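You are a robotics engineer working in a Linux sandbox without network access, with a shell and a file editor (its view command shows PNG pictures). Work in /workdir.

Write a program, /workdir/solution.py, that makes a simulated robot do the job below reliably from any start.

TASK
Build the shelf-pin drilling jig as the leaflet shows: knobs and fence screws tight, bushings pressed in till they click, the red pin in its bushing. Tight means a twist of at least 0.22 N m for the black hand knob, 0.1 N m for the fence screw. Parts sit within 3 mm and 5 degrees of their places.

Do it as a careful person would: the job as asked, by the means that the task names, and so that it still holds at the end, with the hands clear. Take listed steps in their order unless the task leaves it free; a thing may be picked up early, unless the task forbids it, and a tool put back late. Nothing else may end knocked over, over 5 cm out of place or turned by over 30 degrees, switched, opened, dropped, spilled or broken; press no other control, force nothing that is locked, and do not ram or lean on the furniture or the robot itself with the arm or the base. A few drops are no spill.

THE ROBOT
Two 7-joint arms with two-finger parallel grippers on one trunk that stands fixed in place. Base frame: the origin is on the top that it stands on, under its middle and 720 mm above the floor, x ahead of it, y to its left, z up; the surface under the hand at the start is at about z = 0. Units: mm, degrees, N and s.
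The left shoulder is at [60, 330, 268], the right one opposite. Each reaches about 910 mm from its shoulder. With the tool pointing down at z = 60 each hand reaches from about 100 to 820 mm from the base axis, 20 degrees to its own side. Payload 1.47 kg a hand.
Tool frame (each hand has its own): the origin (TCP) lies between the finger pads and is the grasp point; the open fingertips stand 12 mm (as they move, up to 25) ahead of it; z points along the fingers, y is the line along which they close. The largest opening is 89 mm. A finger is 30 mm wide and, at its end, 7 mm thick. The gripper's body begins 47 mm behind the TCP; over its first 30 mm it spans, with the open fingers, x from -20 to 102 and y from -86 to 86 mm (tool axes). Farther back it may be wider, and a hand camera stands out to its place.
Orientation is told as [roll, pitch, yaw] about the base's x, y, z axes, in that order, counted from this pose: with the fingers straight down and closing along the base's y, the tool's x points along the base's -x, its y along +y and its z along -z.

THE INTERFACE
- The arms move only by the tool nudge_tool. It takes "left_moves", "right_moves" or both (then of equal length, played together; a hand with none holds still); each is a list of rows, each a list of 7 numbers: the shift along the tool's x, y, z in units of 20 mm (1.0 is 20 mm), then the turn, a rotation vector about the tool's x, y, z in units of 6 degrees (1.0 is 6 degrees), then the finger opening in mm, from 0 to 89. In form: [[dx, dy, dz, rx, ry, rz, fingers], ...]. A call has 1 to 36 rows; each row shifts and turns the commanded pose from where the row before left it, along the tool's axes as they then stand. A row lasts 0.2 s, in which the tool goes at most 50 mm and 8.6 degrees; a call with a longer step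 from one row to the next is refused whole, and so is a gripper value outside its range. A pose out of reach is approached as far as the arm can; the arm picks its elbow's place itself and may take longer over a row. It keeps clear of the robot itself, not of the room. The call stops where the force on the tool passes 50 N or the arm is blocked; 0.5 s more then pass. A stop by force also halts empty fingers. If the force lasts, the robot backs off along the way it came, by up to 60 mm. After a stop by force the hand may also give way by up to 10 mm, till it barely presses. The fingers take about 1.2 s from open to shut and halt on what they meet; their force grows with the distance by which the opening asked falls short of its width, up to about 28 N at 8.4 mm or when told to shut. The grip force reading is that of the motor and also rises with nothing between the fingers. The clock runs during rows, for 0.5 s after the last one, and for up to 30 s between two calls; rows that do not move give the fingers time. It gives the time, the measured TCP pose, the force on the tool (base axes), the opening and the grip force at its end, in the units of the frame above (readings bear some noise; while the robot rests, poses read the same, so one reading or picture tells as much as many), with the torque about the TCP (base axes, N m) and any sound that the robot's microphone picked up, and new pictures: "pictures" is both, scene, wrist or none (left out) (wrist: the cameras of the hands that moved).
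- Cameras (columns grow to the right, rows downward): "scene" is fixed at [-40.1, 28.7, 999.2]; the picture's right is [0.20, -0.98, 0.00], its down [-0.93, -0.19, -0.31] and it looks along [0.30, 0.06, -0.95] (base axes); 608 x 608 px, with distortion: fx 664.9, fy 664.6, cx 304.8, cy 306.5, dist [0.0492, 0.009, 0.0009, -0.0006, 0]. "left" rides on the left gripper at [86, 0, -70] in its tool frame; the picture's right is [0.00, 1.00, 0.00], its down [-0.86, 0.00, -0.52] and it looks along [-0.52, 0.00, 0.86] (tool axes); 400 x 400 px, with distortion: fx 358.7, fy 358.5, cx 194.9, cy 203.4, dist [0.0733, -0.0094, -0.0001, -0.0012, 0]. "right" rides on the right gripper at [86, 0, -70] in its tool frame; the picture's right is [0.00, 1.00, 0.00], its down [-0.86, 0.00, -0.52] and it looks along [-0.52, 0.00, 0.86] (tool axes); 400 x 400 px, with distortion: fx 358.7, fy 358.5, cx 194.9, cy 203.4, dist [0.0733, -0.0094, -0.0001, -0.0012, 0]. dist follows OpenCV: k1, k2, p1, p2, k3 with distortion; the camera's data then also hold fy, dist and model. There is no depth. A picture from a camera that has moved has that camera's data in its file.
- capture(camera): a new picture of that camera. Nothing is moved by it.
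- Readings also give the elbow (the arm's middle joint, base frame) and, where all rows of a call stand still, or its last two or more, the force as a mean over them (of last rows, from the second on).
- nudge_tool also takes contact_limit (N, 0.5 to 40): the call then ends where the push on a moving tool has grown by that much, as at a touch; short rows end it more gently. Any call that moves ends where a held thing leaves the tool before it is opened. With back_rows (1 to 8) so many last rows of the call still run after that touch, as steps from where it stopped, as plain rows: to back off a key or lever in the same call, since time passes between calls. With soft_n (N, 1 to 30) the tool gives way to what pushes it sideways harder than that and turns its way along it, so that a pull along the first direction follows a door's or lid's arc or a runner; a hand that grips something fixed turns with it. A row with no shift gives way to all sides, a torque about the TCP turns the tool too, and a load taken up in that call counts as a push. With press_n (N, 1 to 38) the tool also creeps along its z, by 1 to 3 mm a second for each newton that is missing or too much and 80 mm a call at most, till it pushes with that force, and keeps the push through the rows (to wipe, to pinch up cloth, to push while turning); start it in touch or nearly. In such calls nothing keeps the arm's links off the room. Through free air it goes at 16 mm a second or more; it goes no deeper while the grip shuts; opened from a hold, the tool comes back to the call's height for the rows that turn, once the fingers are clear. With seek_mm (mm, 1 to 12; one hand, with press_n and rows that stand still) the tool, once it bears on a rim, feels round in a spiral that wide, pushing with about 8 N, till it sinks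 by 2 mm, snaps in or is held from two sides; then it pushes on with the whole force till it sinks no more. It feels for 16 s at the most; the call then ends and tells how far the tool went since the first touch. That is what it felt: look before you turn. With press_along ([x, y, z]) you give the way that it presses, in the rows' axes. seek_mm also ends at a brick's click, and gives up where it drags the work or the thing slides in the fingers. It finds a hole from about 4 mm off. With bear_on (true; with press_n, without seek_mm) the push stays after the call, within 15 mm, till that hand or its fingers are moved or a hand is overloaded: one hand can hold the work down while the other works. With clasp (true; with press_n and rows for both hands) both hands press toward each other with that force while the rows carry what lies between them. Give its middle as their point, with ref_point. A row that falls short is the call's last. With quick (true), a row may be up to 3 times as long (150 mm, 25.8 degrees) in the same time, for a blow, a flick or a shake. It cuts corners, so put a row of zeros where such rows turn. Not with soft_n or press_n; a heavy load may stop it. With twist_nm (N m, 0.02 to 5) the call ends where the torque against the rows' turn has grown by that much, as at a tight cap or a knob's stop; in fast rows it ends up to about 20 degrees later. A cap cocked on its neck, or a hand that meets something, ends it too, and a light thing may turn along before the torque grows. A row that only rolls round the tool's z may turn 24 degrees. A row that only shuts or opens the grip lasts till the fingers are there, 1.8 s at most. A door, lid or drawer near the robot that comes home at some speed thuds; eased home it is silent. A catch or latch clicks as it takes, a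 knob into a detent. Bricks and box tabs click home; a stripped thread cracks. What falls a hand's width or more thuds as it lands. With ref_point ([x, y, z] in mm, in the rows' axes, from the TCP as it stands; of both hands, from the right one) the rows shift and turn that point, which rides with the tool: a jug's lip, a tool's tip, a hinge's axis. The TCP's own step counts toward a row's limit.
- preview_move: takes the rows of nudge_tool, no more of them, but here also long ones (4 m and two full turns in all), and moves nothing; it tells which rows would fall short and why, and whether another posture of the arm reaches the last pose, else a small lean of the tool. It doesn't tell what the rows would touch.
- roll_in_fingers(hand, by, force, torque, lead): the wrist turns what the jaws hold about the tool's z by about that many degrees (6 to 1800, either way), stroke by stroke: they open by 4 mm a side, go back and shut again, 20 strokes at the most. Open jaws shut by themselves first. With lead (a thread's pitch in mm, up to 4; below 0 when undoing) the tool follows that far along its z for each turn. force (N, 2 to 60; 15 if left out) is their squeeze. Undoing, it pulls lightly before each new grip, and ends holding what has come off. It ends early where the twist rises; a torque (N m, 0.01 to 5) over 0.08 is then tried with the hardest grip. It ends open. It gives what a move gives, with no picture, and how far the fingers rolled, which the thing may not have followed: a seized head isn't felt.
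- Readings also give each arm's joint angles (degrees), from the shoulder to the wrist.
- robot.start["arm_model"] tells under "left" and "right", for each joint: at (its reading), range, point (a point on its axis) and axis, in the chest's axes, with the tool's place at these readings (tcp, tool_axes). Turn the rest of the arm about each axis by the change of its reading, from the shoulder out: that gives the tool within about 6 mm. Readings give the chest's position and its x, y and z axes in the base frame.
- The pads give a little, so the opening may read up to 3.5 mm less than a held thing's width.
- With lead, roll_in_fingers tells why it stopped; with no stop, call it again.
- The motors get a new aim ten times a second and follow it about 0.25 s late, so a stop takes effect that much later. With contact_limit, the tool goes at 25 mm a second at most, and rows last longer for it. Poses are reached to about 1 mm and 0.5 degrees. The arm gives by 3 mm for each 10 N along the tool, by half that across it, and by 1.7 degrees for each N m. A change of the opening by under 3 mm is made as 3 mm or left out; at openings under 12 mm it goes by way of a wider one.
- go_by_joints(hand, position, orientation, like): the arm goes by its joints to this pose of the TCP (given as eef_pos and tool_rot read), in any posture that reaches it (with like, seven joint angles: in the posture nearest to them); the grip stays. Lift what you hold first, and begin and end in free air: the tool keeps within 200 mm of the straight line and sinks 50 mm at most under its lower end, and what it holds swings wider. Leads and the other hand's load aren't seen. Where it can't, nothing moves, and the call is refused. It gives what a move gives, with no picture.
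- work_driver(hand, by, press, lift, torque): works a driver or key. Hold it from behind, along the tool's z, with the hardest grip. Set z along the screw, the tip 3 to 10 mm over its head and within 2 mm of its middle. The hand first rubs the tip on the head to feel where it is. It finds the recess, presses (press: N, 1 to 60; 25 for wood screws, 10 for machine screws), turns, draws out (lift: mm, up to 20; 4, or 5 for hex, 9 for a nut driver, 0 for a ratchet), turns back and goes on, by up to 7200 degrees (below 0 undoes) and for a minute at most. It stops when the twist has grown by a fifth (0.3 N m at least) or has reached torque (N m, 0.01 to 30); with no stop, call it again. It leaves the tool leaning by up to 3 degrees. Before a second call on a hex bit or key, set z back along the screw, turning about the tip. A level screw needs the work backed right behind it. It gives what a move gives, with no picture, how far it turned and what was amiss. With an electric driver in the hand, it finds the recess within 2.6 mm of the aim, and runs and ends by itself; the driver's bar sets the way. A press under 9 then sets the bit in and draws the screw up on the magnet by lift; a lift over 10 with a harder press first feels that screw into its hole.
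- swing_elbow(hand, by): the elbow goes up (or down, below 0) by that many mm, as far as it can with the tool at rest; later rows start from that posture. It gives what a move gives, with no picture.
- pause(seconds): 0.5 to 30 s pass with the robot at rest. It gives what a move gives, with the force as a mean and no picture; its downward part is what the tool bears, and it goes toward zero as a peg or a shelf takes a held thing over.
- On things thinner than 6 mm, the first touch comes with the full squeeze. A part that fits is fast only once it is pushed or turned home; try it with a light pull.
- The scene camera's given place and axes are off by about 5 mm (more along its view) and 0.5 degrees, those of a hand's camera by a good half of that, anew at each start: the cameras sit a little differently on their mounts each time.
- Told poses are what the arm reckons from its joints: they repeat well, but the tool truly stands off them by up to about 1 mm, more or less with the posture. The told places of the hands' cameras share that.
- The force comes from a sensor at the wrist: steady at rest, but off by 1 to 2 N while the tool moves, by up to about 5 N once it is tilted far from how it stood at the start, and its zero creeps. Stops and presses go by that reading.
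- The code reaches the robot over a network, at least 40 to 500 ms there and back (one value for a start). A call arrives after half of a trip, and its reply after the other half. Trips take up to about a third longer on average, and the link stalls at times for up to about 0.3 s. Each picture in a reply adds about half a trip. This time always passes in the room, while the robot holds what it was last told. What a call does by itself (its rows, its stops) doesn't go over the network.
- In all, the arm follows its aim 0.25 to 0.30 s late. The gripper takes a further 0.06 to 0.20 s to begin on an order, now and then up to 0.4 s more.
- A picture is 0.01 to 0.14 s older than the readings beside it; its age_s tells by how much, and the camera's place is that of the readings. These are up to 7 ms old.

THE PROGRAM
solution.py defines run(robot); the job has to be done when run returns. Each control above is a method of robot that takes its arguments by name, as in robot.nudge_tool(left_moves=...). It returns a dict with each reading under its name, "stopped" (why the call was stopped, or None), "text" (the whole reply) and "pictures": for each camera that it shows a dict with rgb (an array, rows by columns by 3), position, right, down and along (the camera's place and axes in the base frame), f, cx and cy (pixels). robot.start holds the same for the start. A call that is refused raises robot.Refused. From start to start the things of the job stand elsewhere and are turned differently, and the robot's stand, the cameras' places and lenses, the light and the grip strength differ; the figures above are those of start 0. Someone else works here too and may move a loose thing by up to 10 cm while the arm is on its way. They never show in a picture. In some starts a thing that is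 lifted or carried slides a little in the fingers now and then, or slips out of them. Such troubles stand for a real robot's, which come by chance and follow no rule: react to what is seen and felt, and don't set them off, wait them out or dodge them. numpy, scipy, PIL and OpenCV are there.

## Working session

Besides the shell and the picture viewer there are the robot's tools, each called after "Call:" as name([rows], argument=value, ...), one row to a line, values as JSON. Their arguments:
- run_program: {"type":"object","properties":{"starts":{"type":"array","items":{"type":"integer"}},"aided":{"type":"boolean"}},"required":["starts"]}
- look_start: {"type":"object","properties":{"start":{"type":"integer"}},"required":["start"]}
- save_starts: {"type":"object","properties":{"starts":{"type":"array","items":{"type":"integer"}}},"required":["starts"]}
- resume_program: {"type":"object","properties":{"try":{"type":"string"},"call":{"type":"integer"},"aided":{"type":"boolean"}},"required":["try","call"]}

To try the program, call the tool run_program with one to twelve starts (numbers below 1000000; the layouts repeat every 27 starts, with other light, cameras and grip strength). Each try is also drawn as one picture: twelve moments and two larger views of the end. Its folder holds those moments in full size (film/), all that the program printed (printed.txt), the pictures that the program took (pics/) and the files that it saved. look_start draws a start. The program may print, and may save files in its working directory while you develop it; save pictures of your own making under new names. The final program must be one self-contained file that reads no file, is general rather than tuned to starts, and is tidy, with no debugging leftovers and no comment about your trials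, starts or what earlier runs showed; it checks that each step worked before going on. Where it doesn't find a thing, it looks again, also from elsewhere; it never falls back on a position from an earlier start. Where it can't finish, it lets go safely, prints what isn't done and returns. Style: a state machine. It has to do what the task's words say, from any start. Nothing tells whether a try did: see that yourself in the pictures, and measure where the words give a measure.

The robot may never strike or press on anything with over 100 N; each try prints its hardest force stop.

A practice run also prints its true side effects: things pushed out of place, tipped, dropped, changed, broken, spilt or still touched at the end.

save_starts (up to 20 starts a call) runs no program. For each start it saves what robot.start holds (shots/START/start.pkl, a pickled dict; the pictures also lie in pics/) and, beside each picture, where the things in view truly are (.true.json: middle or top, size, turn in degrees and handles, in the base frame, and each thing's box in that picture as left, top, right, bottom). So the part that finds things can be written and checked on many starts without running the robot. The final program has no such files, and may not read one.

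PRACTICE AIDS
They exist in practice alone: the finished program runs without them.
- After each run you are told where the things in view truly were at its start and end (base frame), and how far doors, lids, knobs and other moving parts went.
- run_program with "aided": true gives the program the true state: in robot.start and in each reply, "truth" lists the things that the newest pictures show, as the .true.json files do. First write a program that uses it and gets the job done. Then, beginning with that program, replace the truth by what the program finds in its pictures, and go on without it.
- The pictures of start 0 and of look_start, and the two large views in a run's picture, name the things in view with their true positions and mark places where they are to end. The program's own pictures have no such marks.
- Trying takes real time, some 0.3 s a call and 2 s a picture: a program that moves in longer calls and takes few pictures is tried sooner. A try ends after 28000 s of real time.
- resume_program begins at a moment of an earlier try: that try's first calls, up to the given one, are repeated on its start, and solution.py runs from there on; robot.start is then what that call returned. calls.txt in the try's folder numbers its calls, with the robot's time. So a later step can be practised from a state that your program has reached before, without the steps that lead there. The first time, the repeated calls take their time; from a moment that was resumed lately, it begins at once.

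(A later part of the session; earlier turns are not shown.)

```bash
cd /workdir && ls && wc -l src/*.py && cat build.sh && cat src/a_head.py src/b_view.py
```

```text
build.sh
cal1.pkl
camlib.py
corpus.py
corpus1.pkl
cview.py
dbg.py
dev.py
drop.txt
e1.py
e2.py
e3.py
e4.py
e5.py
e6.py
ed.py
exp1.py
kin.py
last.sh
lg.sh
lib0.py
lib1.py
m1.png
m2.png
mont.py
montr.py
pic.sh
pics
prog.py
rec.sh
res.py
runs
shots
solution.py
src
src_bak_0210
start0
survey.py
t1.py
t10.py
t11.py
t12.py
t13.py
t14.py
t15.py
t16.py
t2.py
t20.py
t21.py
t22.py
t23.py
t24.py
t25.py
t26.py
t27.py
t28.py
t29.py
t3.py
t30.py
t31.py
t32.py
t33.py
t4.py
t5.py
t6.py
t7.py
t8.py
t9.py
tr.sh
vis.py
x1.py
x2.py
  111 src/a_head.py
  222 src/b_view.py
   99 src/c_edges.py
  178 src/d_kinds.py
  239 src/e_hand.py
  908 src/f_build.py
 1757 total
#!/bin/bash
cd /workdir; cat src/a_head.py src/b_view.py src/c_edges.py src/d_kinds.py src/e_hand.py src/f_build.py > prog.py
if [ "$1" = final ]; then cp prog.py solution.py; else cat prog.py dev.py > solution.py; fi
python -m pyflakes prog.py 2>/dev/null; python -c "import prog"
"""Builds the shelf-pin drilling jig with two arms, their wrist cameras and their sense of touch.

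Lengths are in mm, angles in degrees. A pose is (x, y, heading, height of the top). A thing's own y
runs along its length; on the jig, x points from the guide bar to the fence and y to the pin's end.
"""
from collections import namedtuple
from contextlib import suppress
from functools import cached_property, partial
from operator import itemgetter

import cv2
import numpy as np
from scipy.ndimage import gaussian_filter1d, maximum_filter
from scipy.optimize import minimize
from scipy.spatial.transform import Rotation

# The measures of the kit, on the jig and on the trays.
BAR_X, FENCE_X = -22, 25
STUD_YS, SCREW_YS, BUSHING_YS = (-125, 125), (70, -70), (-80, -48, -16, 16, 48, 80)
BASE_TOP, STUD_TOP, SPACER_TOP, BAR_TOP, WASHER_TOP, KNOB_TOP = 18, 74, 38, 56, 58, 80.5
BUSHING_TOP, PIN_TOP, FENCE_TOP, LOOSE_SCREW_TOP, SCREW_TOP = 65, 82, 34, 44, 38.3
PEGS, PEG_RADIUS, PEG_TOP = [(-26, 30), (-26, -30)], 7, 30
STAND_SIZE, STAND_TOP, DRIVER_TOP, PANEL_TOP, PANEL_FOOT = (35, 52, 70), 70, 226, 29.4, 93.7
LEAFLET_HALF, LEAFLET_LENGTH, LEAFLET_LEAN = 210, 300, 26
LOBE, THREAD_PITCH, KNOB_TWIST = 360 / 7, 1.25, 0.34


class Trouble(Exception):
    """A step did not work."""


class OutOfReach(Trouble):
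    """An arm fell short of its aim."""


def turn(angle, axis="z"):
    return Rotation.from_euler(axis, angle, degrees=True).as_matrix()


def spot(pose, x, y):
    """Where the point (x, y) of a thing with this pose lies."""
    return np.asarray(pose[:2], float) + turn(pose[2])[:2, :2] @ (x, y)


def apart(one, other):
    """The level distance between two places or poses."""
    return np.hypot(one[0] - other[0], one[1] - other[1])


def bearing(start, end):
    return np.degrees(np.arctan2(end[1] - start[1], end[0] - start[0]))


def wrap(angle, period):
    return (angle + period / 2) % period - period / 2


def ramp(value, low, high):
    return np.clip((value - low) / (high - low), 0, 1)


def robust_solve(matrix, values, prior, scale):
    """Least squares that ignores outliers; gives the solution and what it leaves unexplained."""
    weights = np.ones(len(values))
    for width in (4 * scale, 2 * scale, scale, scale, scale):
        weighted = matrix.T * weights
        solution = np.linalg.solve(weighted @ matrix + np.diag(prior), weighted @ values)
        rest = values - matrix @ solution
        weights = 1 / (1 + (rest / width) ** 2) ** 2
    return solution, rest


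# ---------------------------------------------------------------- the space that things take up

Block = namedtuple("Block", "origin axes low high")


def box(pose, size):
    """The block of a thing with this half width, half length and height."""
    return Block(np.array([pose[0], pose[1], pose[3]]), turn(pose[2]), -np.array(size), np.array([*size[:2], 0]))


def post(place, top, radius, height):
    """Three blocks that make up an upright cylinder."""
    return [box((*place[:2], heading, top), (0.54 * radius, 0.93 * radius, height)) for heading in (0, 60, 120)]


def swollen(blocks, margin):
    return [block._replace(low=block.low - margin, high=block.high + margin) for block in blocks]


def corners(block, height):
    """The corners of the block's part above this height."""
    points = block.origin + np.stack(np.meshgrid(*zip(block.low, block.high)), -1).reshape(-1, 3) @ block.axes.T
    return points + np.maximum(0, height - points[:, 2:]) * block.axes[:, 2] / block.axes[2, 2]


def lattice(low, high, step):
    """Points that fill the box between two corners."""
    lines = [np.linspace(a, b, int(abs(b - a) / step) + 2) for a, b in zip(low, high)]
    return np.stack(np.meshgrid(*lines), -1).reshape(-1, 3)


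def clearance(points, blocks):
    """The least distance from the points to the blocks, below zero where they reach in."""
    least = np.inf
    for origin, axes, low, high in blocks:
        local = (points - origin) @ axes
        out = np.maximum(low - local, local - high)
        least = min(least, (np.linalg.norm(np.maximum(out, 0), axis=1) + np.minimum(out.max(1), 0)).min())
    return least
# ---------------------------------------------------------------- pictures

class View:
    """A wrist picture with the camera's pose, the tool's pose and what stands in front of the lens."""

    def __init__(self, picture, correction, tcp, tool, blocks):
        self.picture, self.tcp, self.tool, self.blocks = picture, tcp, tool, list(blocks)
        self.rgb = np.asarray(picture["rgb"], np.float32) / 255
        self.linear = self.rgb ** 2.2
        self.remount(correction)

    def remount(self, correction):
        """Shifts and turns the told camera pose, in the camera's own axes."""
        told = camera_axes(self.picture)
        self.eye = np.array(self.picture["position"], float) + told @ correction[:3]
        self.axes = told @ Rotation.from_rotvec(correction[3:]).as_matrix()

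    def pixels(self, points):
        lens = self.picture
        ahead = (points - self.eye) @ self.axes
        x, y = (np.clip(ahead[..., k] / np.maximum(ahead[..., 2], 1), -1.5, 1.5) for k in (0, 1))
        k1, k2, p1, p2, k3 = lens.get("dist", [0] * 5)
        r2 = x * x + y * y
        radial = 1 + r2 * (k1 + r2 * (k2 + r2 * k3))
        u = lens["f"] * (x * radial + 2 * p1 * x * y + p2 * (r2 + 2 * x * x)) + lens["cx"]
        v = lens.get("fy", lens["f"]) * (y * radial + p1 * (r2 + 2 * y * y) + 2 * p2 * x * y) + lens["cy"]
        return u.astype(np.float32), v.astype(np.float32)

    def sample(self, image, points):
        """The image's values at a two-dimensional array of points in space."""
        return cv2.remap(image, *self.pixels(points), cv2.INTER_CUBIC, borderMode=cv2.BORDER_REPLICATE)

    def frames(self, u, v):
        rows, columns = self.rgb.shape[:2]
        return (u > 4) & (v > 4) & (u < columns - 5) & (v < rows - 5)

    def sees(self, points, blocks=()):
        """Which points lie in the picture with nothing known in front of them."""
        clear = self.frames(*self.pixels(points))
        for origin, axes, low, high in (*self.blocks, *blocks):
            start, ray = (self.eye - origin) @ axes, (points - self.eye) @ axes + 1e-9
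            first, second = (low - start) / ray, (high - start) / ray
            enter, leave = np.minimum(first, second).max(-1), np.maximum(first, second).min(-1)
            clear &= ~((enter < leave) & (enter > 0) & (enter < 0.98))
        return clear

    @cached_property
    def colours(self):
        """For each pixel, how much it looks like each of the colours of the job."""
        red, green, blue = cv2.split(cv2.GaussianBlur(self.rgb, (0, 0), 0.7))

        def lead(one, other):
            return (one - other) / (one + other + 0.04)

        is_blue = ramp(lead(blue, green), 0.06, 0.14) * ramp(lead(blue, red), 0.15, 0.3)
        is_table = ramp(lead(green, red), 0.03, 0.08) * ramp(lead(green, blue), -0.08, -0.02)
        is_red = ramp(lead(red, green), 0.15, 0.26)
        is_wood = ramp(lead(red, blue), 0.05, 0.12) * (1 - is_table)
        other = (1 - is_table) * (1 - is_blue) * (1 - is_red)
        is_grey = other * (1 - is_wood)
        warmth = lead(red, blue) - np.average(lead(red, blue), weights=is_table + 1e-6)
        is_steel = other * ramp(warmth, 0.16, 0.09) * ramp(green, 0.12, 0.22)
        is_brass = ramp(warmth, 0.38, 0.46) * (1 - is_red)
        return {"table": is_table, "not table": 1 - is_table, "blue": is_blue, "red": is_red, "other": other,
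                "wood": is_wood * (1 - is_red), "grey": is_grey, "steel": is_steel, "red or steel": is_red + is_steel,
                "brass": is_brass, "dark or brass": is_grey * ramp(green, 0.6, 0.45) + is_brass,
                "orange": ramp(lead(red, blue), 0.33, 0.45) * ramp(lead(red, green), 0.1, 0.16),
                "light": np.log(red + green + 0.1)}


def camera_axes(picture):
    axes = np.array([picture["right"], picture["down"], picture["along"]], float).T
    return Rotation.from_matrix(axes).as_matrix()


# ---------------------------------------------------------------- finding things by their colours

class Chart:
    """Views laid onto one level plane, in which shapes are looked for; blocks that rise above it are left blank."""

    def __init__(self, views, centre, half, height, step, blocks=()):
        half = np.broadcast_to(half, 2)
        self.xs, self.ys = (centre[k] + np.arange(-half[k], half[k] + step / 2, step) for k in (0, 1))
        self.points = np.stack(np.broadcast_arrays(self.xs[:, None], self.ys, float(height)), -1)
        self.step, self.views, self.maps = step, views, {}
        self.pixels, self.seen = [view.pixels(self.points) for view in views], []
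        for view, pixels in zip(views, self.pixels):
            solids = [corners(block, height) for block in (*view.blocks, *blocks) if corners(block, 0)[:, 2].max() > height]
            self.seen.append(view.frames(*pixels) * (1 - self.silhouette(view.eye, solids)))
        self.count = sum(self.seen)

    def colour(self, name):
        """One map of this colour for each view, blank where the view sees nothing."""
        if name not in self.maps:
            self.maps[name] = [seen * cv2.remap(view.colours[name], *pixels, cv2.INTER_CUBIC)
                               for view, pixels, seen in zip(self.views, self.pixels, self.seen)]
        return self.maps[name]

    def grid(self, radius, heading=0):
        """The x and y, in axes of this heading, of the cells round a point."""
        ruler = np.arange(-(radius // self.step), radius // self.step + 1) * self.step
        return np.einsum("ji,jkl->ikl", turn(heading)[:2, :2], np.meshgrid(ruler, ruler, indexing="ij"))

    def mean(self, name, shape, share=0.6):
        """A colour's mean over the shape laid at each point; NaN where too little of it is seen."""
        kernel = shape.astype(np.float32) / shape.sum()
        total, count, seen = (cv2.filter2D(image, -1, kernel, borderType=cv2.BORDER_CONSTANT)
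                              for image in (sum(self.colour(name)), self.count, np.sign(self.count)))
        return np.where(seen > share, total / np.maximum(count, 1e-3), np.nan)

    def ring(self, name, inner, outer, share=0.6):
        distance = np.hypot(*self.grid(outer))
        return self.mean(name, (distance >= inner) & (distance <= outer), share)

    def silhouette(self, eye, solids):
        """The cells that convex solids, each given by points, hide from this eye."""
        cells = np.zeros(self.points.shape[:2], np.float32)
        for points in solids:
            rays = points - eye
            spots = eye[:2] + rays[:, :2] * (self.points[0, 0, 2] - eye[2]) / rays[:, 2:].clip(max=-10) - self.points[0, 0, :2]
            hull = cv2.convexHull(np.round(16 * spots[:, ::-1] / self.step).astype(np.int32))
            cv2.fillConvexPoly(cells, hull, 1, cv2.LINE_8, 4)
        return cells

    def contrast(self, name, inner, outer):
        """How much more of a colour shows on the solids that `inner` gives for an eye than on the rest of the outer."""
        sums = np.zeros((2, 2))
        for view, seen, colour in zip(self.views, self.seen, self.colour(name)):
            sums += [(np.vdot(cells, colour), np.vdot(cells, seen))
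                     for cells in (self.silhouette(view.eye, inner(view.eye)), self.silhouette(view.eye, outer))]
        inside, rim = sums[0], sums[1] - sums[0]
        return inside[0] / (inside[1] + 20) - (rim[0] + 20) / (rim[1] + 20)

    def peaks(self, scores, floor, spacing, half, headings=(0,)):
        """The poses near the middle at which the scores, one for each heading, peak, and those scores."""
        scores = np.nan_to_num(scores, nan=-1)
        score, middle = scores.max(0), (self.xs.mean(), self.ys.mean())
        rows, columns = np.nonzero((score == maximum_filter(score, int(2 * spacing / self.step) | 1)) & (score > floor))
        found = []
        for row, column in sorted(zip(rows, columns), key=lambda cell: -score[cell]):
            x, y, top = self.points[row, column]
            if np.all(np.abs(np.subtract((x, y), middle)) <= half) and all(apart((x, y), o) > spacing for o, _ in found):
                found.append(((x, y, headings[scores[:, row, column].argmax()], top), min(1, score[row, column])))
        return found


def find_board(size, colour, views, centre, half, top):
    """Poses at which a rectangle of this colour lies by itself, best first."""
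    chart = Chart(views, centre, np.add(half, size[1] + 20), top, 3)
    headings, scores = np.arange(-45, 46, 3), []
    for heading in headings:
        across, along = (abs(ruler) - extent for ruler, extent in zip(chart.grid(np.hypot(*size[:2]) + 20, heading), size))
        inside, rim = (across < 0) & (along < 0), (np.maximum(across, along) > -8)
        beside = np.minimum(1, chart.mean(colour, (across > 1) & (across < 14) & (along < 0), 0.3))
        beyond = np.nan_to_num(chart.mean(colour, (along > 1) & (along < 14) & (across < 0), 0.2), nan=0.5)
        body = np.minimum(chart.mean(colour, inside), chart.mean(colour, inside & rim, 0.4))
        scores.append(body * (1 - beside) ** 1.5 * (1 - 0.4 * beyond))
    return chart.peaks(scores, 0.25, 25, half, headings)[:5]


def find_round(score, views, centre, half, top):
    """Poses at which the top of a round thing shows, best first."""
    chart = Chart(views, centre, np.add(half, 35), top, 1)
    return chart.peaks([score(chart)], 0.4, 12, half)[:12]


def find_driver(views, centre, half, top):
    """Poses at which a cross lies on top of an upright orange body."""
    chart, *lower = (Chart(views, centre, np.add(half, 35), top - depth, 1.5) for depth in (0, 30, 60))
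    contrast = chart.ring("light", 9, 15) - chart.ring("light", 0, 4.5)
    cross = 0.9 * ramp(contrast, 0.0, 0.15) + 0.1 * ramp(contrast, 0.15, 1)
    body = ramp(sum(level.ring("orange", 10, 20, 0.3) for level in lower), 0.3, 0.9)
    face = chart.ring("wood", 9, 17) + chart.ring("red", 9, 17)
    free = ramp(chart.ring("table", 28, 34, 0.3) + chart.ring("grey", 28, 34, 0.3), 0.0, 0.3)
    return [((x, y, heading, top), score) for (x, y, _, _), score in chart.peaks([cross * body * face * free], 0.3, 12, half)[:3]
            for heading in range(-36, 37, 12)]


def find_leaflet(views, centre, half):
    """The block of the leaflet, which leans back from the line where it meets the table."""
    chart = Chart(views, centre, np.add(half, (90, LEAFLET_HALF + 40)), 0, 4)
    headings, scores = np.arange(-30, 31, 3), []
    for heading in headings:
        back, along = chart.grid(LEAFLET_HALF + 40, heading)
        beyond = abs(along) - LEAFLET_HALF
        paper = np.min([chart.mean("other", (back > 0) & (back < 60) & (abs(along - middle) < 70), 0.3)
                        for middle in (-140, 0, 140)], 0)
        before = chart.mean("table", (back < 0) & (back > -10) & (beyond < 0), 0.4)
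        beside = chart.mean("table", (back > 0) & (back < 20) & (beyond > 0) & (beyond < 30), 0.2)
        scores.append(paper ** 2 * before * (1 + np.nan_to_num(beside, nan=0.5)) / 2)
    return [Block(np.array([x, y, 0]), turn(heading) @ turn(LEAFLET_LEAN, "y"),
                  np.array([0, -LEAFLET_HALF - 8, -40]), np.array([80, LEAFLET_HALF + 8, LEAFLET_LENGTH]))
            for (x, y, heading, _), _ in chart.peaks(scores, 0.2, 40, half, headings)[:1]]


def spacer_score(chart):
    hole = ramp(chart.ring("light", 6, 12) - chart.ring("light", 0, 3), 0.0, 0.3)
    return chart.ring("blue", 6, 13) * (1 - chart.ring("blue", 22, 30, 0.3)) * (0.5 + 0.5 * hole)


def washer_score(chart):
    return chart.ring("grey", 6, 10) * (1 - chart.ring("grey", 14, 18, 0.3))


def knob_score(chart):
    brass = chart.ring("light", 4.5, 7)
    star = ramp(brass - chart.ring("light", 9, 13), 0.2, 0.7)
    bore = ramp(brass - chart.ring("light", 0, 3), 0.1, 0.5)
    return star * bore * chart.ring("grey", 9, 13) * ramp(chart.ring("table", 20, 30, 0.3), 0.1, 0.3)


def bushing_score(chart):
    bore = ramp(chart.ring("light", 4.5, 8) - chart.ring("light", 0, 2.5), 0.05, 0.4)
    return chart.ring("grey", 4, 8) * (1 - chart.ring("grey", 11, 14, 0.3)) * bore


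def pin_score(chart):
    return chart.ring("red", 5, 8.5) * (1 - chart.ring("red", 10.5, 13, 0.3)) * 1.3


def screw_score(chart):
    return chart.ring("grey", 0, 5) * (1 - chart.ring("grey", 6.5, 9, 0.3))
```

```bash
cd /workdir && cat src/c_edges.py src/d_kinds.py
```

```text
# ---------------------------------------------------------------- measuring things by their edges

# An outline lies in a thing's own axes, heights counted from its top. Its mix of red, green and blue
# falls along its normals. Where it faces the camera, the edge that shows lies lower by `drop`.
Outline = namedtuple("Outline", "points normals mix drop")
BRIGHT, RED, BLUE, STEEL = (1, 0, 0), (1, -1.7, 0), (-0.5, -0.5, 1), (-0.7, 0, 1)
HIDDEN = np.nan


def circle(radius, mix, drop=0, centre=(0, 0, 0), tilt=0):
    """A round outline; with a radius below zero, that of a hole."""
    angles = np.linspace(0, 2 * np.pi, max(16, int(4 * abs(radius))), endpoint=False)
    normals = np.c_[np.cos(angles), np.sin(angles), 0 * angles]
    normals = Rotation.from_euler("y", tilt, degrees=True).apply(normals)
    return Outline(centre + radius * normals, normals, mix, drop)


def rectangle(size, mix, drop=0, shrink=0):
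    points, normals = [], []
    for axis, sign in ((0, 1), (0, -1), (1, 1), (1, -1)):
        normal, half = sign * np.eye(3)[axis], size[1 - axis]
        for along in np.linspace(3 - half, half - 3, max(8, int(half / 2))):
            points.append(normal * (size[axis] - shrink) + along * np.eye(3)[1 - axis])
            normals.append(normal)
    return Outline(np.array(points), np.array(normals), mix, drop)


def panel_end(depth, way):
    """The upper (way 1) or the lower (way -1) end of the black panel on the driver's side."""
    points = [(x, 21, -depth) for x in range(-10, 11, 2)] + [(x, 21, -depth - way * z) for x in (-13, 13) for z in range(3, 16, 3)]
    normals = [(0, way, 0)] * 11 + [(1, 0, 0)] * 5 + [(-1, 0, 0)] * 5
    return Outline(np.array(points, float), np.array(normals, float), BRIGHT, 0)


def edge_offsets(view, mix, points, normals, reach):
    """How far along each normal the mix falls most steeply; NaN where there is no clear edge."""
    steps = np.arange(-reach - 0.4, reach + 0.5, 0.2)
    lines = points[:, None] + steps[:, None] * normals[:, None]
    sideways = np.cross(normals, (0, 0, 0.5))[:, None]
    light = sum(view.sample(view.linear, lines + k * sideways) for k in (-1, 0, 1)) / 3
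    fall = -gaussian_filter1d(light @ mix, 1.5, axis=1, order=1, mode="nearest") / 0.2
    rows, peak = np.arange(len(points)), fall[:, 2:-2].argmax(1) + 2
    before, most, after = (fall[rows, peak + k] for k in (-1, 0, 1))
    clear = (most >= np.maximum(before, after)) & (most > 0.05 * (light[rows, peak] @ np.abs(mix)) + 0.002)
    return np.where(clear, steps[peak] + 0.1 * (before - after) / np.minimum(before - 2 * most + after, -1e-9), np.nan)


def edge_equations(view, outlines, pose, reach, blocks):
    """One row for each edge point in sight: how the pose and the camera's mount move it, and its offset."""
    origin, rows = np.array([pose[0], pose[1], pose[3]]), [np.zeros((0, 11))]
    coarse = max(1, np.linalg.norm(view.eye - origin) / 220)
    for points, normals, mix, drop in outlines:
        points, normals = origin + points @ turn(pose[2]).T, normals @ turn(pose[2]).T
        facing = ((view.eye - points) * normals).sum(1) > 0
        points[facing, 2] -= drop
        use = np.isfinite(points[:, 2])
        use[use] = view.sees(points[use], blocks)
        if use.any():
            points, normals = points[use], normals[use]
            rays = points - view.eye
            across = np.cross(np.cross(normals, (0, 0, 1)), rays)
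            across /= (across * normals).sum(1, keepdims=True)
            rows.append(np.c_[across[:, :2], np.radians(np.cross(points - origin, across)[:, 2]), across[:, 2],
                              -across @ view.axes, -np.cross(rays, across) @ view.axes,
                              edge_offsets(view, np.array(mix, float), points, normals, reach * coarse)])
    return np.vstack(rows) / coarse


def fit(views, outlines, pose, reach=4, blocks=(), free=(1, 1, 0, 0)):
    """Moves the pose's free figures till the outlines lie on the edges; also gives the share that does."""
    pose, prior = np.array(pose, float), np.where(free, 0.05, 1e9)
    for span in (reach, max(reach / 2, 1.5), 1.5, 1.0):
        rows = np.vstack([edge_equations(view, outlines, pose, span, blocks) for view in views])
        found = rows[np.isfinite(rows[:, -1])]
        if len(found) < 8:
            return pose, 0.0
        shift, rest = robust_solve(found[:, :4], found[:, -1], prior, span / 3)
        pose += shift * free
    return pose, np.sum(abs(rest) < 0.5) / len(rows)


def fit_mount(views, things):
    """The correction of a camera's mount under which all views agree on where the things lie."""
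    correction, poses = np.zeros(6), np.array([pose for _, pose in things], float)
    for span in (8, 6, 4, 2, 1.2, 1.2):
        rows = []
        for view in views:
            view.remount(correction)
            for k, (outlines, _) in enumerate(things):
                own = edge_equations(view, outlines, poses[k], span, ())
                rows.append(np.c_[np.kron(np.eye(len(things))[k], own[:, :3]), own[:, 4:]])
        rows = np.vstack(rows)
        found = rows[np.isfinite(rows[:, -1])]
        shift, rest = robust_solve(found[:, :-1], found[:, -1], np.full(found.shape[1] - 1, 1e-3), span / 4)
        poses[:, :3] += shift[:-6].reshape(-1, 3)
        correction += shift[-6:]
    return correction, np.sum(abs(rest) < 0.5) / max(len(rows), 1)


# ---------------------------------------------------------------- the things of the job

# size: half width, half length and height. tops: the heights at which its top may be met.
# bite: how far below its top the fingertips take it.
Kind = namedtuple("Kind", "name size outlines search tops bite body", defaults=[None])
# A round part: its colour, its cylinders as (radius, depth of the upper end, of the lower end), the
# tilts at which it can lie, and how much of its top end is left free when it is picked up lying.
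Body = namedtuple("Body", "colour cylinders tilts free")


def board(name, size, colour, outlines, bite=0):
    return Kind(name, size, outlines, partial(find_board, size, colour), (size[2],), bite)


def disc(name, radius, score, outlines, tops, bite, body):
    return Kind(name, (radius, radius, body.cylinders[-1][2]), outlines, partial(find_round, score), tops, bite, body)


def holes(radius, ys, x=0, depth=0):
    return [circle(-radius, BRIGHT, centre=(x, y, -depth)) for y in ys]


BASE = board("base", (55, 146, BASE_TOP), "other",
             [rectangle((55, 146), BRIGHT, HIDDEN, 0.4), *holes(3.5, SCREW_YS, FENCE_X, 4)])
BASE_CLOSE_UP = [rectangle((55, 146), BRIGHT, 0, 0.4), *BASE.outlines[1:]]
BAR = board("guide bar", (18, 143, 18), "red",
            [rectangle((18, 143), RED, 18, 0.1), *holes(6.2, BUSHING_YS), *holes(4.4, STUD_YS)], 14)
FENCE = board("fence", (10, 100, 20), "other", [rectangle((10, 100), BRIGHT, HIDDEN, 0.3), *holes(3.3, SCREW_YS)], 12)
BUSHING_TRAY = board("bushing tray", (45, 72.5, 24), "other", [rectangle((45, 72.5), BRIGHT, HIDDEN, 0.3)])
PARTS_TRAY = board("parts tray", (45, 72.5, 18), "other", [rectangle((45, 72.5), BRIGHT, HIDDEN, 0.3)])
SPACER = disc("spacer", 14, spacer_score, [circle(13.7, BLUE, HIDDEN), circle(-4.6, BLUE)], (20,), 14,
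              Body("blue", [(14, 0, 20)], (90,), 11))
WASHER = disc("washer", 12, washer_score, [circle(11.7, STEEL, 0.3)], (20, PEG_TOP, 2), 5,
              Body("steel", [(12, 0, 2)], (25, 50), 0))
LEANING_WASHER = WASHER._replace(name="leaning washer", outlines=[circle(11.7, STEEL, 0.3, tilt=29)], tops=(25.4,))
KNOB = disc("knob", 17, knob_score, [circle(7.6, BRIGHT), circle(-4.4, BRIGHT)], (22.5,), 13.5,
            Body("dark or brass", [(15.5, 0, 12), (9.5, 12, 22.5)], (53, 90, 180), 14.5))
BUSHING = disc("bushing", 9, bushing_score, [circle(8.6, STEEL, HIDDEN)], (33,), 6.5,
               Body("steel", [(9, 0, 9), (6, 9, 25)], (80, 180), 12))
PIN = disc("pin", 9, pin_score, [circle(9, RED, 13.5, (0, 0, -1.5))], (49,), 13,
           Body("red or steel", [(9, 0, 15), (2.5, 15, 47)], (90, 180), 19))
SCREW = disc("screw", 5.4, screw_score, [circle(5.3, STEEL, HIDDEN, (0, 0, -0.5))], (38,), 7,
             Body("steel", [(5.4, 0, 4), (3, 4, 34)], (84, 180), 11))
DRIVER = Kind("driver", (21, 21, 220), [panel_end(PANEL_TOP, 1), panel_end(PANEL_FOOT, -1)], find_driver, (DRIVER_TOP,), 49.5)
STAND_OUTLINES = [rectangle(STAND_SIZE, BRIGHT)]
UNIT_CIRCLE = circle(1, BRIGHT).points


class Thing:
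    """A thing of some kind at some pose. Its colours fit by `score`, and this `share` of its edges shows.

    If it has fallen, its top leans towards its heading by `tilt`.
    """

    def __init__(self, kind, pose, score=1.0, share=1.0, tilt=0):
        self.kind, self.pose, self.score, self.share, self.tilt = kind, np.array(pose, float), score, share, tilt

    @property
    def is_round(self):
        return self.kind.body is not None

    @property
    def axes(self):
        return turn(self.pose[2]) @ turn(self.tilt, "y")

    def point(self, depth):
        """The point of its axis at this depth below its top."""
        return self.pose[[0, 1, 3]] - depth * self.axes[:, 2]

    @property
    def middle(self):
        return self.point(self.kind.size[2] / 2)

    @property
    def blocks(self):
        x, y, height = self.kind.size
        if self.tilt:
            x, y, half = abs(turn(self.tilt, "y")) @ (x, y, height / 2)
            return [box((*self.middle[:2], self.pose[2], self.middle[2] + half), (x, y, 2 * half))]
        return post(self.pose, self.pose[3], x, height) if self.is_round else [box(self.pose, self.kind.size)]

    def solids(self, margin=0):
        """Points on the rims of each of its cylinders, swollen by the margin."""
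        axes = self.axes
        return [np.vstack([self.pose[[0, 1, 3]] + ((radius + margin) * UNIT_CIRCLE - (0, 0, depth)) @ axes.T
                           for depth in (upper - margin, lower + margin)])
                for radius, upper, lower in self.kind.body.cylinders]

    def brass_face(self, eye):
        """Points round that end of a knob's brass core which shows to this eye, if one does."""
        return [self.point(depth) + radius * UNIT_CIRCLE @ self.axes.T for radius, depth, way in ((7.6, 0, 1), (8.5, 22.5, -1))
                if way * (eye - self.point(depth)) @ self.axes[:, 2] > 0]

    def measured(self, views, reach=4, blocks=()):
        pose, share = fit(views, self.kind.outlines, self.pose, reach, blocks, (1, 1, not self.is_round, 0))
        return Thing(self.kind, pose, self.score, share)


def find(kind, views, centre, half, pegs=(), least=0.5, hints=(), tops=()):
    """The things of this kind that the views show round this place, best first."""
    guesses = [Thing(kind, *guess) for top in tops or kind.tops for guess in kind.search(views, centre, half, top)]
    things = [guess.measured(views, reach) for guess in (*guesses, *hints) for reach in (2, 5)]
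    if kind is WASHER:
        things += [leaning_washer(views, guess, peg) for guess in guesses for peg in pegs
                   if 8 < apart(guess.pose, peg) < 24]
    found = []
    for thing in sorted(things, key=lambda thing: -thing.share * thing.score):
        if thing.share > least and all(apart(thing.pose, other.pose) > 1.7 * kind.size[0] for other in found):
            found.append(thing)
    return found


def leaning_washer(views, washer, peg):
    """The washer, taken to lean with its high edge on this peg."""
    for reach in (5, 2):
        pose = (*washer.pose[:2], bearing(peg, washer.pose), *LEANING_WASHER.tops)
        washer = Thing(LEANING_WASHER, pose, washer.score).measured(views, reach)
    return washer


def fallen(kind, x, y, height, heading, tilt):
    """A thing with its middle at this place."""
    top = np.array([x, y, height]) + (turn(heading) @ turn(tilt, "y"))[:, 2] * kind.size[2] / 2
    return Thing(kind, (*top[:2], heading, top[2]), tilt=tilt)


def rest_height(kind, tilt):
    """How high a round part's middle is over what it rests on."""
    return -np.vstack(fallen(kind, 0, 0, 0, 0, tilt).solids())[:, 2].min()


def fit_fallen(kind, views, place, floor, step, blocks):
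    """The round part, upright or not, whose silhouettes best fit the views round this place on this floor."""
    middle = np.array([[*place[:2], floor + 10]])
    views = sorted(views, key=lambda view: (not view.sees(middle)[0], np.linalg.norm(view.eye - middle)))[:5]
    chart = Chart(views, place, kind.size[2] / 2 + 24, floor + rest_height(kind, kind.body.tilts[0]), step, blocks)

    def misfit(figures):
        thing = fallen(kind, *figures)
        inner, outer = ([points.clip((-np.inf, -np.inf, floor)) for points in thing.solids(margin)] for margin in (0, 3))
        brass = chart.contrast("brass", thing.brass_face, outer) if kind is KNOB else 0
        return -chart.contrast(kind.body.colour, lambda eye: inner, outer) - brass / 3

    def refined(figures, steps):
        moves = np.diag(steps)[np.nonzero(steps)[0]]
        best = minimize(lambda amounts: misfit(figures + amounts @ moves), np.zeros(len(moves)), method="Nelder-Mead",
                        options={"initial_simplex": np.eye(len(moves) + 1, len(moves), -1), "xatol": 0.05, "fatol": 0.003})
        return best.fun, figures + best.x @ moves

    guesses = [(*place[:2], top - kind.size[2] / 2, 0, 0) for top in kind.tops if 0 < top - floor < kind.size[2]]
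    for tilt in (0, *kind.body.tilts):
        choice = [(*place[:2], floor + rest_height(kind, tilt), heading, tilt) for heading in range(0, 180, 20)]
        heading = min(choice, key=misfit)[3]
        guesses += [(*choice[0][:3], heading + flip, tilt) for flip in ((0, 180) if tilt % 180 else (0,))]
    fits = [refined(np.array(guess), (4, 4, 0, 15 * (guess[4] % 180 > 0), 0)) for guess in guesses]
    fits += [refined(figures, (-2, -2, 0, -8, 0)) for _, figures in fits if figures[4] % 180]
    fits += [(value + 0.05, figures) for value, figures in
             (refined(figures, (1, 1, 2, 5, -10)) for _, figures in sorted(fits, key=itemgetter(0))[:3] if figures[4] % 180)]
    best = min(fits, key=itemgetter(0))
    thing = fallen(kind, *best[1])
    thing.score = -best[0]
    return thing


def find_fallen(kind, views, centre, half, floor_at, blocks):
    """The round parts of this kind, fallen or not, that show outside the blocks round this place, best first."""
    body, spots = kind.body, []
    span = np.hypot(kind.size[0], kind.size[2] / 2)
    filled = sum(2 * radius * (lower - upper + 4) for radius, upper, lower in body.cylinders) / (np.pi * span ** 2)
    for floor in (0, BASE_TOP, BUSHING_TRAY.size[2]):
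        chart = Chart(views, centre, np.add(half, 35), floor + rest_height(kind, body.tilts[0]), 2, blocks)
        around = np.nan_to_num(chart.ring(body.colour, span + 3, span + 9, 0.2))
        score = (chart.ring(body.colour, 0, span, 0.4) + chart.ring(body.colour, 0, span / 2, 0.3)) / 2 - around
        spots += [(value, pose, floor) for pose, value in chart.peaks([score], filled / 4, 12, half) if floor_at(pose) == floor]
    things = [fit_fallen(kind, views, pose, floor, 1, blocks) for _, pose, floor in sorted(spots, reverse=True)[:10]]
    return sorted((thing for thing in things if thing.score > 0.4), key=lambda thing: -thing.score)
```

```bash
cd /workdir && cat src/e_hand.py
```

```text
# ---------------------------------------------------------------- the hands

DOWN = np.diag([-1.0, 1.0, -1.0])
SHOULDERS = {"left": (60, 330), "right": (60, -330)}
WIDE, ALONG = 89, -90
LOW, HIGH = 160, 320
PARKS = {"left": (300, 540, HIGH), "right": (300, -540, HIGH)}
PARKED_JOINTS = {"left": [-41, -30, 0, 122, 0, 88, 49], "right": [-41, -30, 0, 122, 0, 88, -131]}

# A held thing: its kind, its width between the fingers, where the middle of its top lies in tool axes,
# its heading less the tool's yaw, the hand's place and yaw when it took the thing, its tilt (AWRY
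# if that is not known), and how often it has failed to go into its seat.
Load = namedtuple("Load", "kind width offset skew origin yaw tilt failures", defaults=[0, 0])
AWRY = 1


def fingertips(opening):
    """How far the fingertips stand ahead of the TCP."""
    return np.interp(opening, (28, 36, 45, 60, 89), (25.2, 24.6, 23.5, 21.2, 12.3))


def hand_shape(opening):
    """Points that fill the fingers and the body of a hand, in tool axes."""
    half, tip = opening / 2, fingertips(opening)
    finger = np.vstack([lattice((-14.5, half, tip - 17), (14.5, half + 7, tip), 4),
                        lattice((-15, half, tip - 38), (15, half + 12, tip - 17), 6),
                        lattice((-20, half, -47), (20, half + 24, tip - 38), 12),
                        lattice((-20, 0, -77), (20, half + 42, -47), 12)])
    return np.vstack([finger, finger * (1, -1, 1), lattice((20, -35, -110), (110, 35, -47), 18),
                      lattice((-45, -45, -250), (45, 45, -77), 30)])


class Hand:
    """An arm with its gripper and its camera. The tool points down unless it is swung; its yaw is not wrapped."""

    def __init__(self, robot, side):
        self.robot, self.side, self.reply = robot, side, robot.start
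        self.correction, self.bias, self.lens_to_tcp = np.zeros(6), np.zeros(3), None
        self.aim, self.axes, self.load = self.tcp, self.tool, None
        self.opening = min(WIDE, float(self.width))

    def reading(self, name):
        return np.array(self.reply[f"{self.side}_{name}"], float)

    @property
    def tcp(self):
        return self.reading("eef_pos") - self.bias

    @property
    def tool(self):
        return Rotation.from_euler("xyz", self.reading("tool_rot"), degrees=True).as_matrix() @ DOWN

    @property
    def width(self):
        return self.reading("gripper_width")

    @property
    def twist(self):
        return self.reading("wrist_torque")[2]

    @property
    def heard_click(self):
        return any(sound in str(self.reply.get("heard")) for sound in ("click", "snap"))

    @property
    def yaw(self):
        """The yaw that is thought commanded, with as many whole turns as the wrist has made."""
        wrist = self.joints[6] * (1 if self.side == "left" else -1)
        near = bearing(SHOULDERS[self.side], self.tcp) - 180 + wrist
        return near + wrap(bearing((0, 0), -self.axes[:2, 0]) - near, 360)

    @property
    def joints(self):
        return self.reading("joint angles")

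    def reaches(self, place):
        """Whether the arm stretches as far as this place."""
        return np.hypot(apart(place, SHOULDERS[self.side]), place[2] - 32) < 700

    def yaw_range(self, place):
        """The yaws that the wrist allows over this place."""
        azimuth = bearing(SHOULDERS[self.side], place)
        return azimuth - 345, azimuth - 12

    def allowed_yaw(self, place, yaw):
        """The yaw over this place that comes nearest to the given one."""
        low, high = self.yaw_range(place)
        return np.clip((low + high) / 2 + wrap(yaw - (low + high) / 2, 360), low + 1, high - 1)

    def shape(self, place, axes, opening=None):
        """Points that fill the hand and its load with the TCP at this place."""
        points = hand_shape(self.width if opening is None else opening)
        if self.load:
            x, y, height = self.load.kind.size
            own = lattice((-x, -y, -height), (x, y, 0), 20) @ (DOWN @ turn(self.load.skew)).T
            points = np.vstack([points, self.load.offset + own])
        return place + points @ axes.T

    def note(self, reply, astray=False):
        """Takes in a reply, draws the pose that is thought commanded towards the measured one, and checks the load."""
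        self.reply = reply
        error = Rotation.from_matrix(self.tool @ self.axes.T).as_rotvec()
        astray = astray or np.linalg.norm(self.tcp - self.aim) > 3 or np.degrees(np.linalg.norm(error)) > 4
        if astray or np.linalg.norm(self.reading("contact_force")) < 2.5:
            trust = 1 if astray else 0.5
            self.aim = self.aim + trust * (self.tcp - self.aim)
            self.axes = Rotation.from_rotvec(trust * error).as_matrix() @ self.axes
        if self.load and self.width < self.load.width - 3.5:
            name, self.load = self.load.kind.name, None
            raise Trouble(f"the {name} has slipped from the fingers")

    def play(self, path, **options):
        """Runs a list of (place, tool axes) as rows; tells whether the robot stopped it."""
        for first in range(0, len(path), 36):
            rows = []
            for place, axes in path[first:first + 36]:
                shift = self.axes.T @ (place - self.aim) / 20
                spin = Rotation.from_matrix(self.axes.T @ axes).as_rotvec(degrees=True) / 6
                rows.append([float(value) for value in (*shift, *spin, self.opening)])
                self.aim, self.axes = place, axes
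            self.reply = self.robot.nudge_tool(**{f"{self.side}_moves": rows}, **options)
            if self.reply["stopped"]:
                break
        self.note(self.reply, astray=bool(self.reply["stopped"]))
        return bool(self.reply["stopped"])

    def line(self, waypoints, step, spin=8):
        """The path through a list of (place, yaw), in short enough rows."""
        path, start, yaw = [], self.aim, self.yaw
        for end, end_yaw in waypoints:
            end = np.array(end, float)
            count = int(np.ceil(max(np.linalg.norm(end - start) / step, abs(end_yaw - yaw) / spin, 1)))
            places, yaws = np.linspace(start, end, count + 1)[1:], np.linspace(yaw, end_yaw, count + 1)[1:]
            path += [(place, turn(angle) @ DOWN) for place, angle in zip(places, yaws)]
            start, yaw = end, end_yaw
        return path

    def follow(self, path, **options):
        """Plays a path till the arm gets to its end or the robot stops it; tells whether it did that."""
        end, axes = path[-1]
        for _ in range(3):
            if self.play(path, **options):
                return True
            gap, path = np.linalg.norm(self.tcp - end), path[-1:]
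            if gap < 6:
                return False
            if gap > 40 or np.degrees(Rotation.from_matrix(axes.T @ self.axes).magnitude()) > 8:
                break
        raise OutOfReach(f"the {self.side} hand did not get to its place")

    def move(self, *waypoints, step=40):
        """Goes through free air by a list of (place, yaw)."""
        path = self.line(waypoints, step)
        if self.follow(path + path[-1:]):
            raise Trouble(f"the {self.side} hand was stopped on its way")

    def settle(self, place, yaw):
        """Goes a short way, and corrects till the hand and the foot of its load are measured to be there."""
        place, foot = np.array(place, float), (0, 0, -max(60, self.load.kind.size[2] if self.load else 0))
        self.move((place, yaw), step=15)
        for _ in range(4):
            shift, error = place - self.tcp, Rotation.from_matrix(turn(yaw) @ DOWN @ self.tool.T).as_rotvec()
            worst = max(np.linalg.norm(shift * (1, 1, 0.5)), np.linalg.norm((shift + np.cross(error, foot))[:2]))
            if worst < 0.5 and np.degrees(np.linalg.norm(error)) < 0.5:
                break
            self.play([(self.aim + 0.6 * shift, Rotation.from_rotvec(0.6 * error).as_matrix() @ self.axes)])

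    def glide(self, place, step, limit=None):
        """Goes straight to a place without turning; tells whether a touch of `limit` newtons ended that."""
        places = np.linspace(self.aim, place, int(np.linalg.norm(place - self.aim) / step) + 2)[1:]
        return self.follow([(place, self.axes) for place in places], **({"contact_limit": limit} if limit else {}))

    def slide(self, height, step, limit=None):
        """Glides up or down."""
        return self.glide(np.array([*self.aim[:2], height]), step, limit)

    def swing(self, place, axes):
        """Goes straight through free air to a pose in which the tool need not point down."""
        spin = Rotation.from_matrix(axes @ self.axes.T).as_rotvec(degrees=True)
        count = int(max(np.linalg.norm(place - self.aim) / 20, np.linalg.norm(spin) / 5)) + 1
        path = [(self.aim + part * (place - self.aim), Rotation.from_rotvec(part * spin, degrees=True).as_matrix() @ self.axes)
                for part in np.linspace(0, 1, count + 1)[1:]]
        if self.follow(path + path[-1:]):
            raise Trouble(f"the {self.side} hand was stopped on its way")

    def stand_up(self):
        """Draws a swung hand back along its fingers, and points it down again."""
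        if self.axes[2, 2] > -0.99:
            with suppress(OutOfReach):
                self.swing(self.aim - 170 * self.axes[:, 2], self.axes)
            self.swing(self.aim, Rotation.align_vectors([0, 0, -1], self.axes[:, 2])[0].as_matrix() @ self.axes)

    def roll(self, angle, spin=23, **options):
        """Turns clockwise, seen from above; tells whether the robot stopped that."""
        angles = np.linspace(0, angle, int(abs(angle) / spin) + 2)[1:]
        return self.play([(self.aim, self.axes @ turn(part)) for part in angles], **options)

    def seek(self):
        """Feels round for a hole with the held thing, and pushes it in."""
        rows = [[0, 0, 0, 0, 0, 0, self.opening]] * 2
        self.note(self.robot.nudge_tool(**{f"{self.side}_moves": rows}, press_n=6, seek_mm=3), astray=True)

    def take_posture(self, joints):
        """Brings the arm into the posture nearest to these joint angles, with the tool where it is."""
        pose = {"position": self.reading("eef_pos").tolist(), "orientation": self.reading("tool_rot").tolist()}
        self.note(self.robot.go_by_joints(hand=self.side, like=[float(angle) for angle in joints], **pose), astray=True)

    def swing_out(self):
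        """Swings the elbow outwards, so that the arm can fold further."""
        if self.joints[2] > -25:
            swing = -45 - self.joints[2]
            self.take_posture(self.joints + swing * np.array([-0.7, 0, 1, 0, 1, 0, -0.7]))

    def grip(self, opening):
        self.opening = opening
        self.play([(self.aim, self.axes)])

    def look(self):
        picture = self.robot.capture(camera=self.side)["pictures"][self.side]
        tcp, half, tip = self.tcp, self.width / 2, fingertips(self.width)
        if self.lens_to_tcp is not None:
            tcp[:2] = (picture["position"] + camera_axes(picture) @ self.lens_to_tcp)[:2]
        margin = 7 if self.lens_to_tcp is None else 1.5
        fingers = [Block(tcp, self.tool, np.array([-15, low, -60]) - margin, np.array([15, high, tip]) + margin)
                   for low, high in ((half, half + 40), (-half - 40, -half))]
        return View(picture, self.correction, tcp, self.tool, fingers)

    def calibrate(self, views, correction):
        """Takes the camera's correction, and ties the pose readings to the camera's poses in these views."""
        matrix = np.vstack([np.c_[np.eye(3, 2), camera_axes(view.picture)] for view in views])
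        gaps = np.concatenate([view.tcp - view.picture["position"] for view in views])
        solution = np.linalg.lstsq(matrix, gaps, rcond=None)[0]
        self.correction, self.lens_to_tcp = correction, solution[2:]
        self.shift_readings((*solution[:2], 0))

    def shift_readings(self, excess):
        self.bias, self.aim = self.bias + excess, self.aim - excess
```

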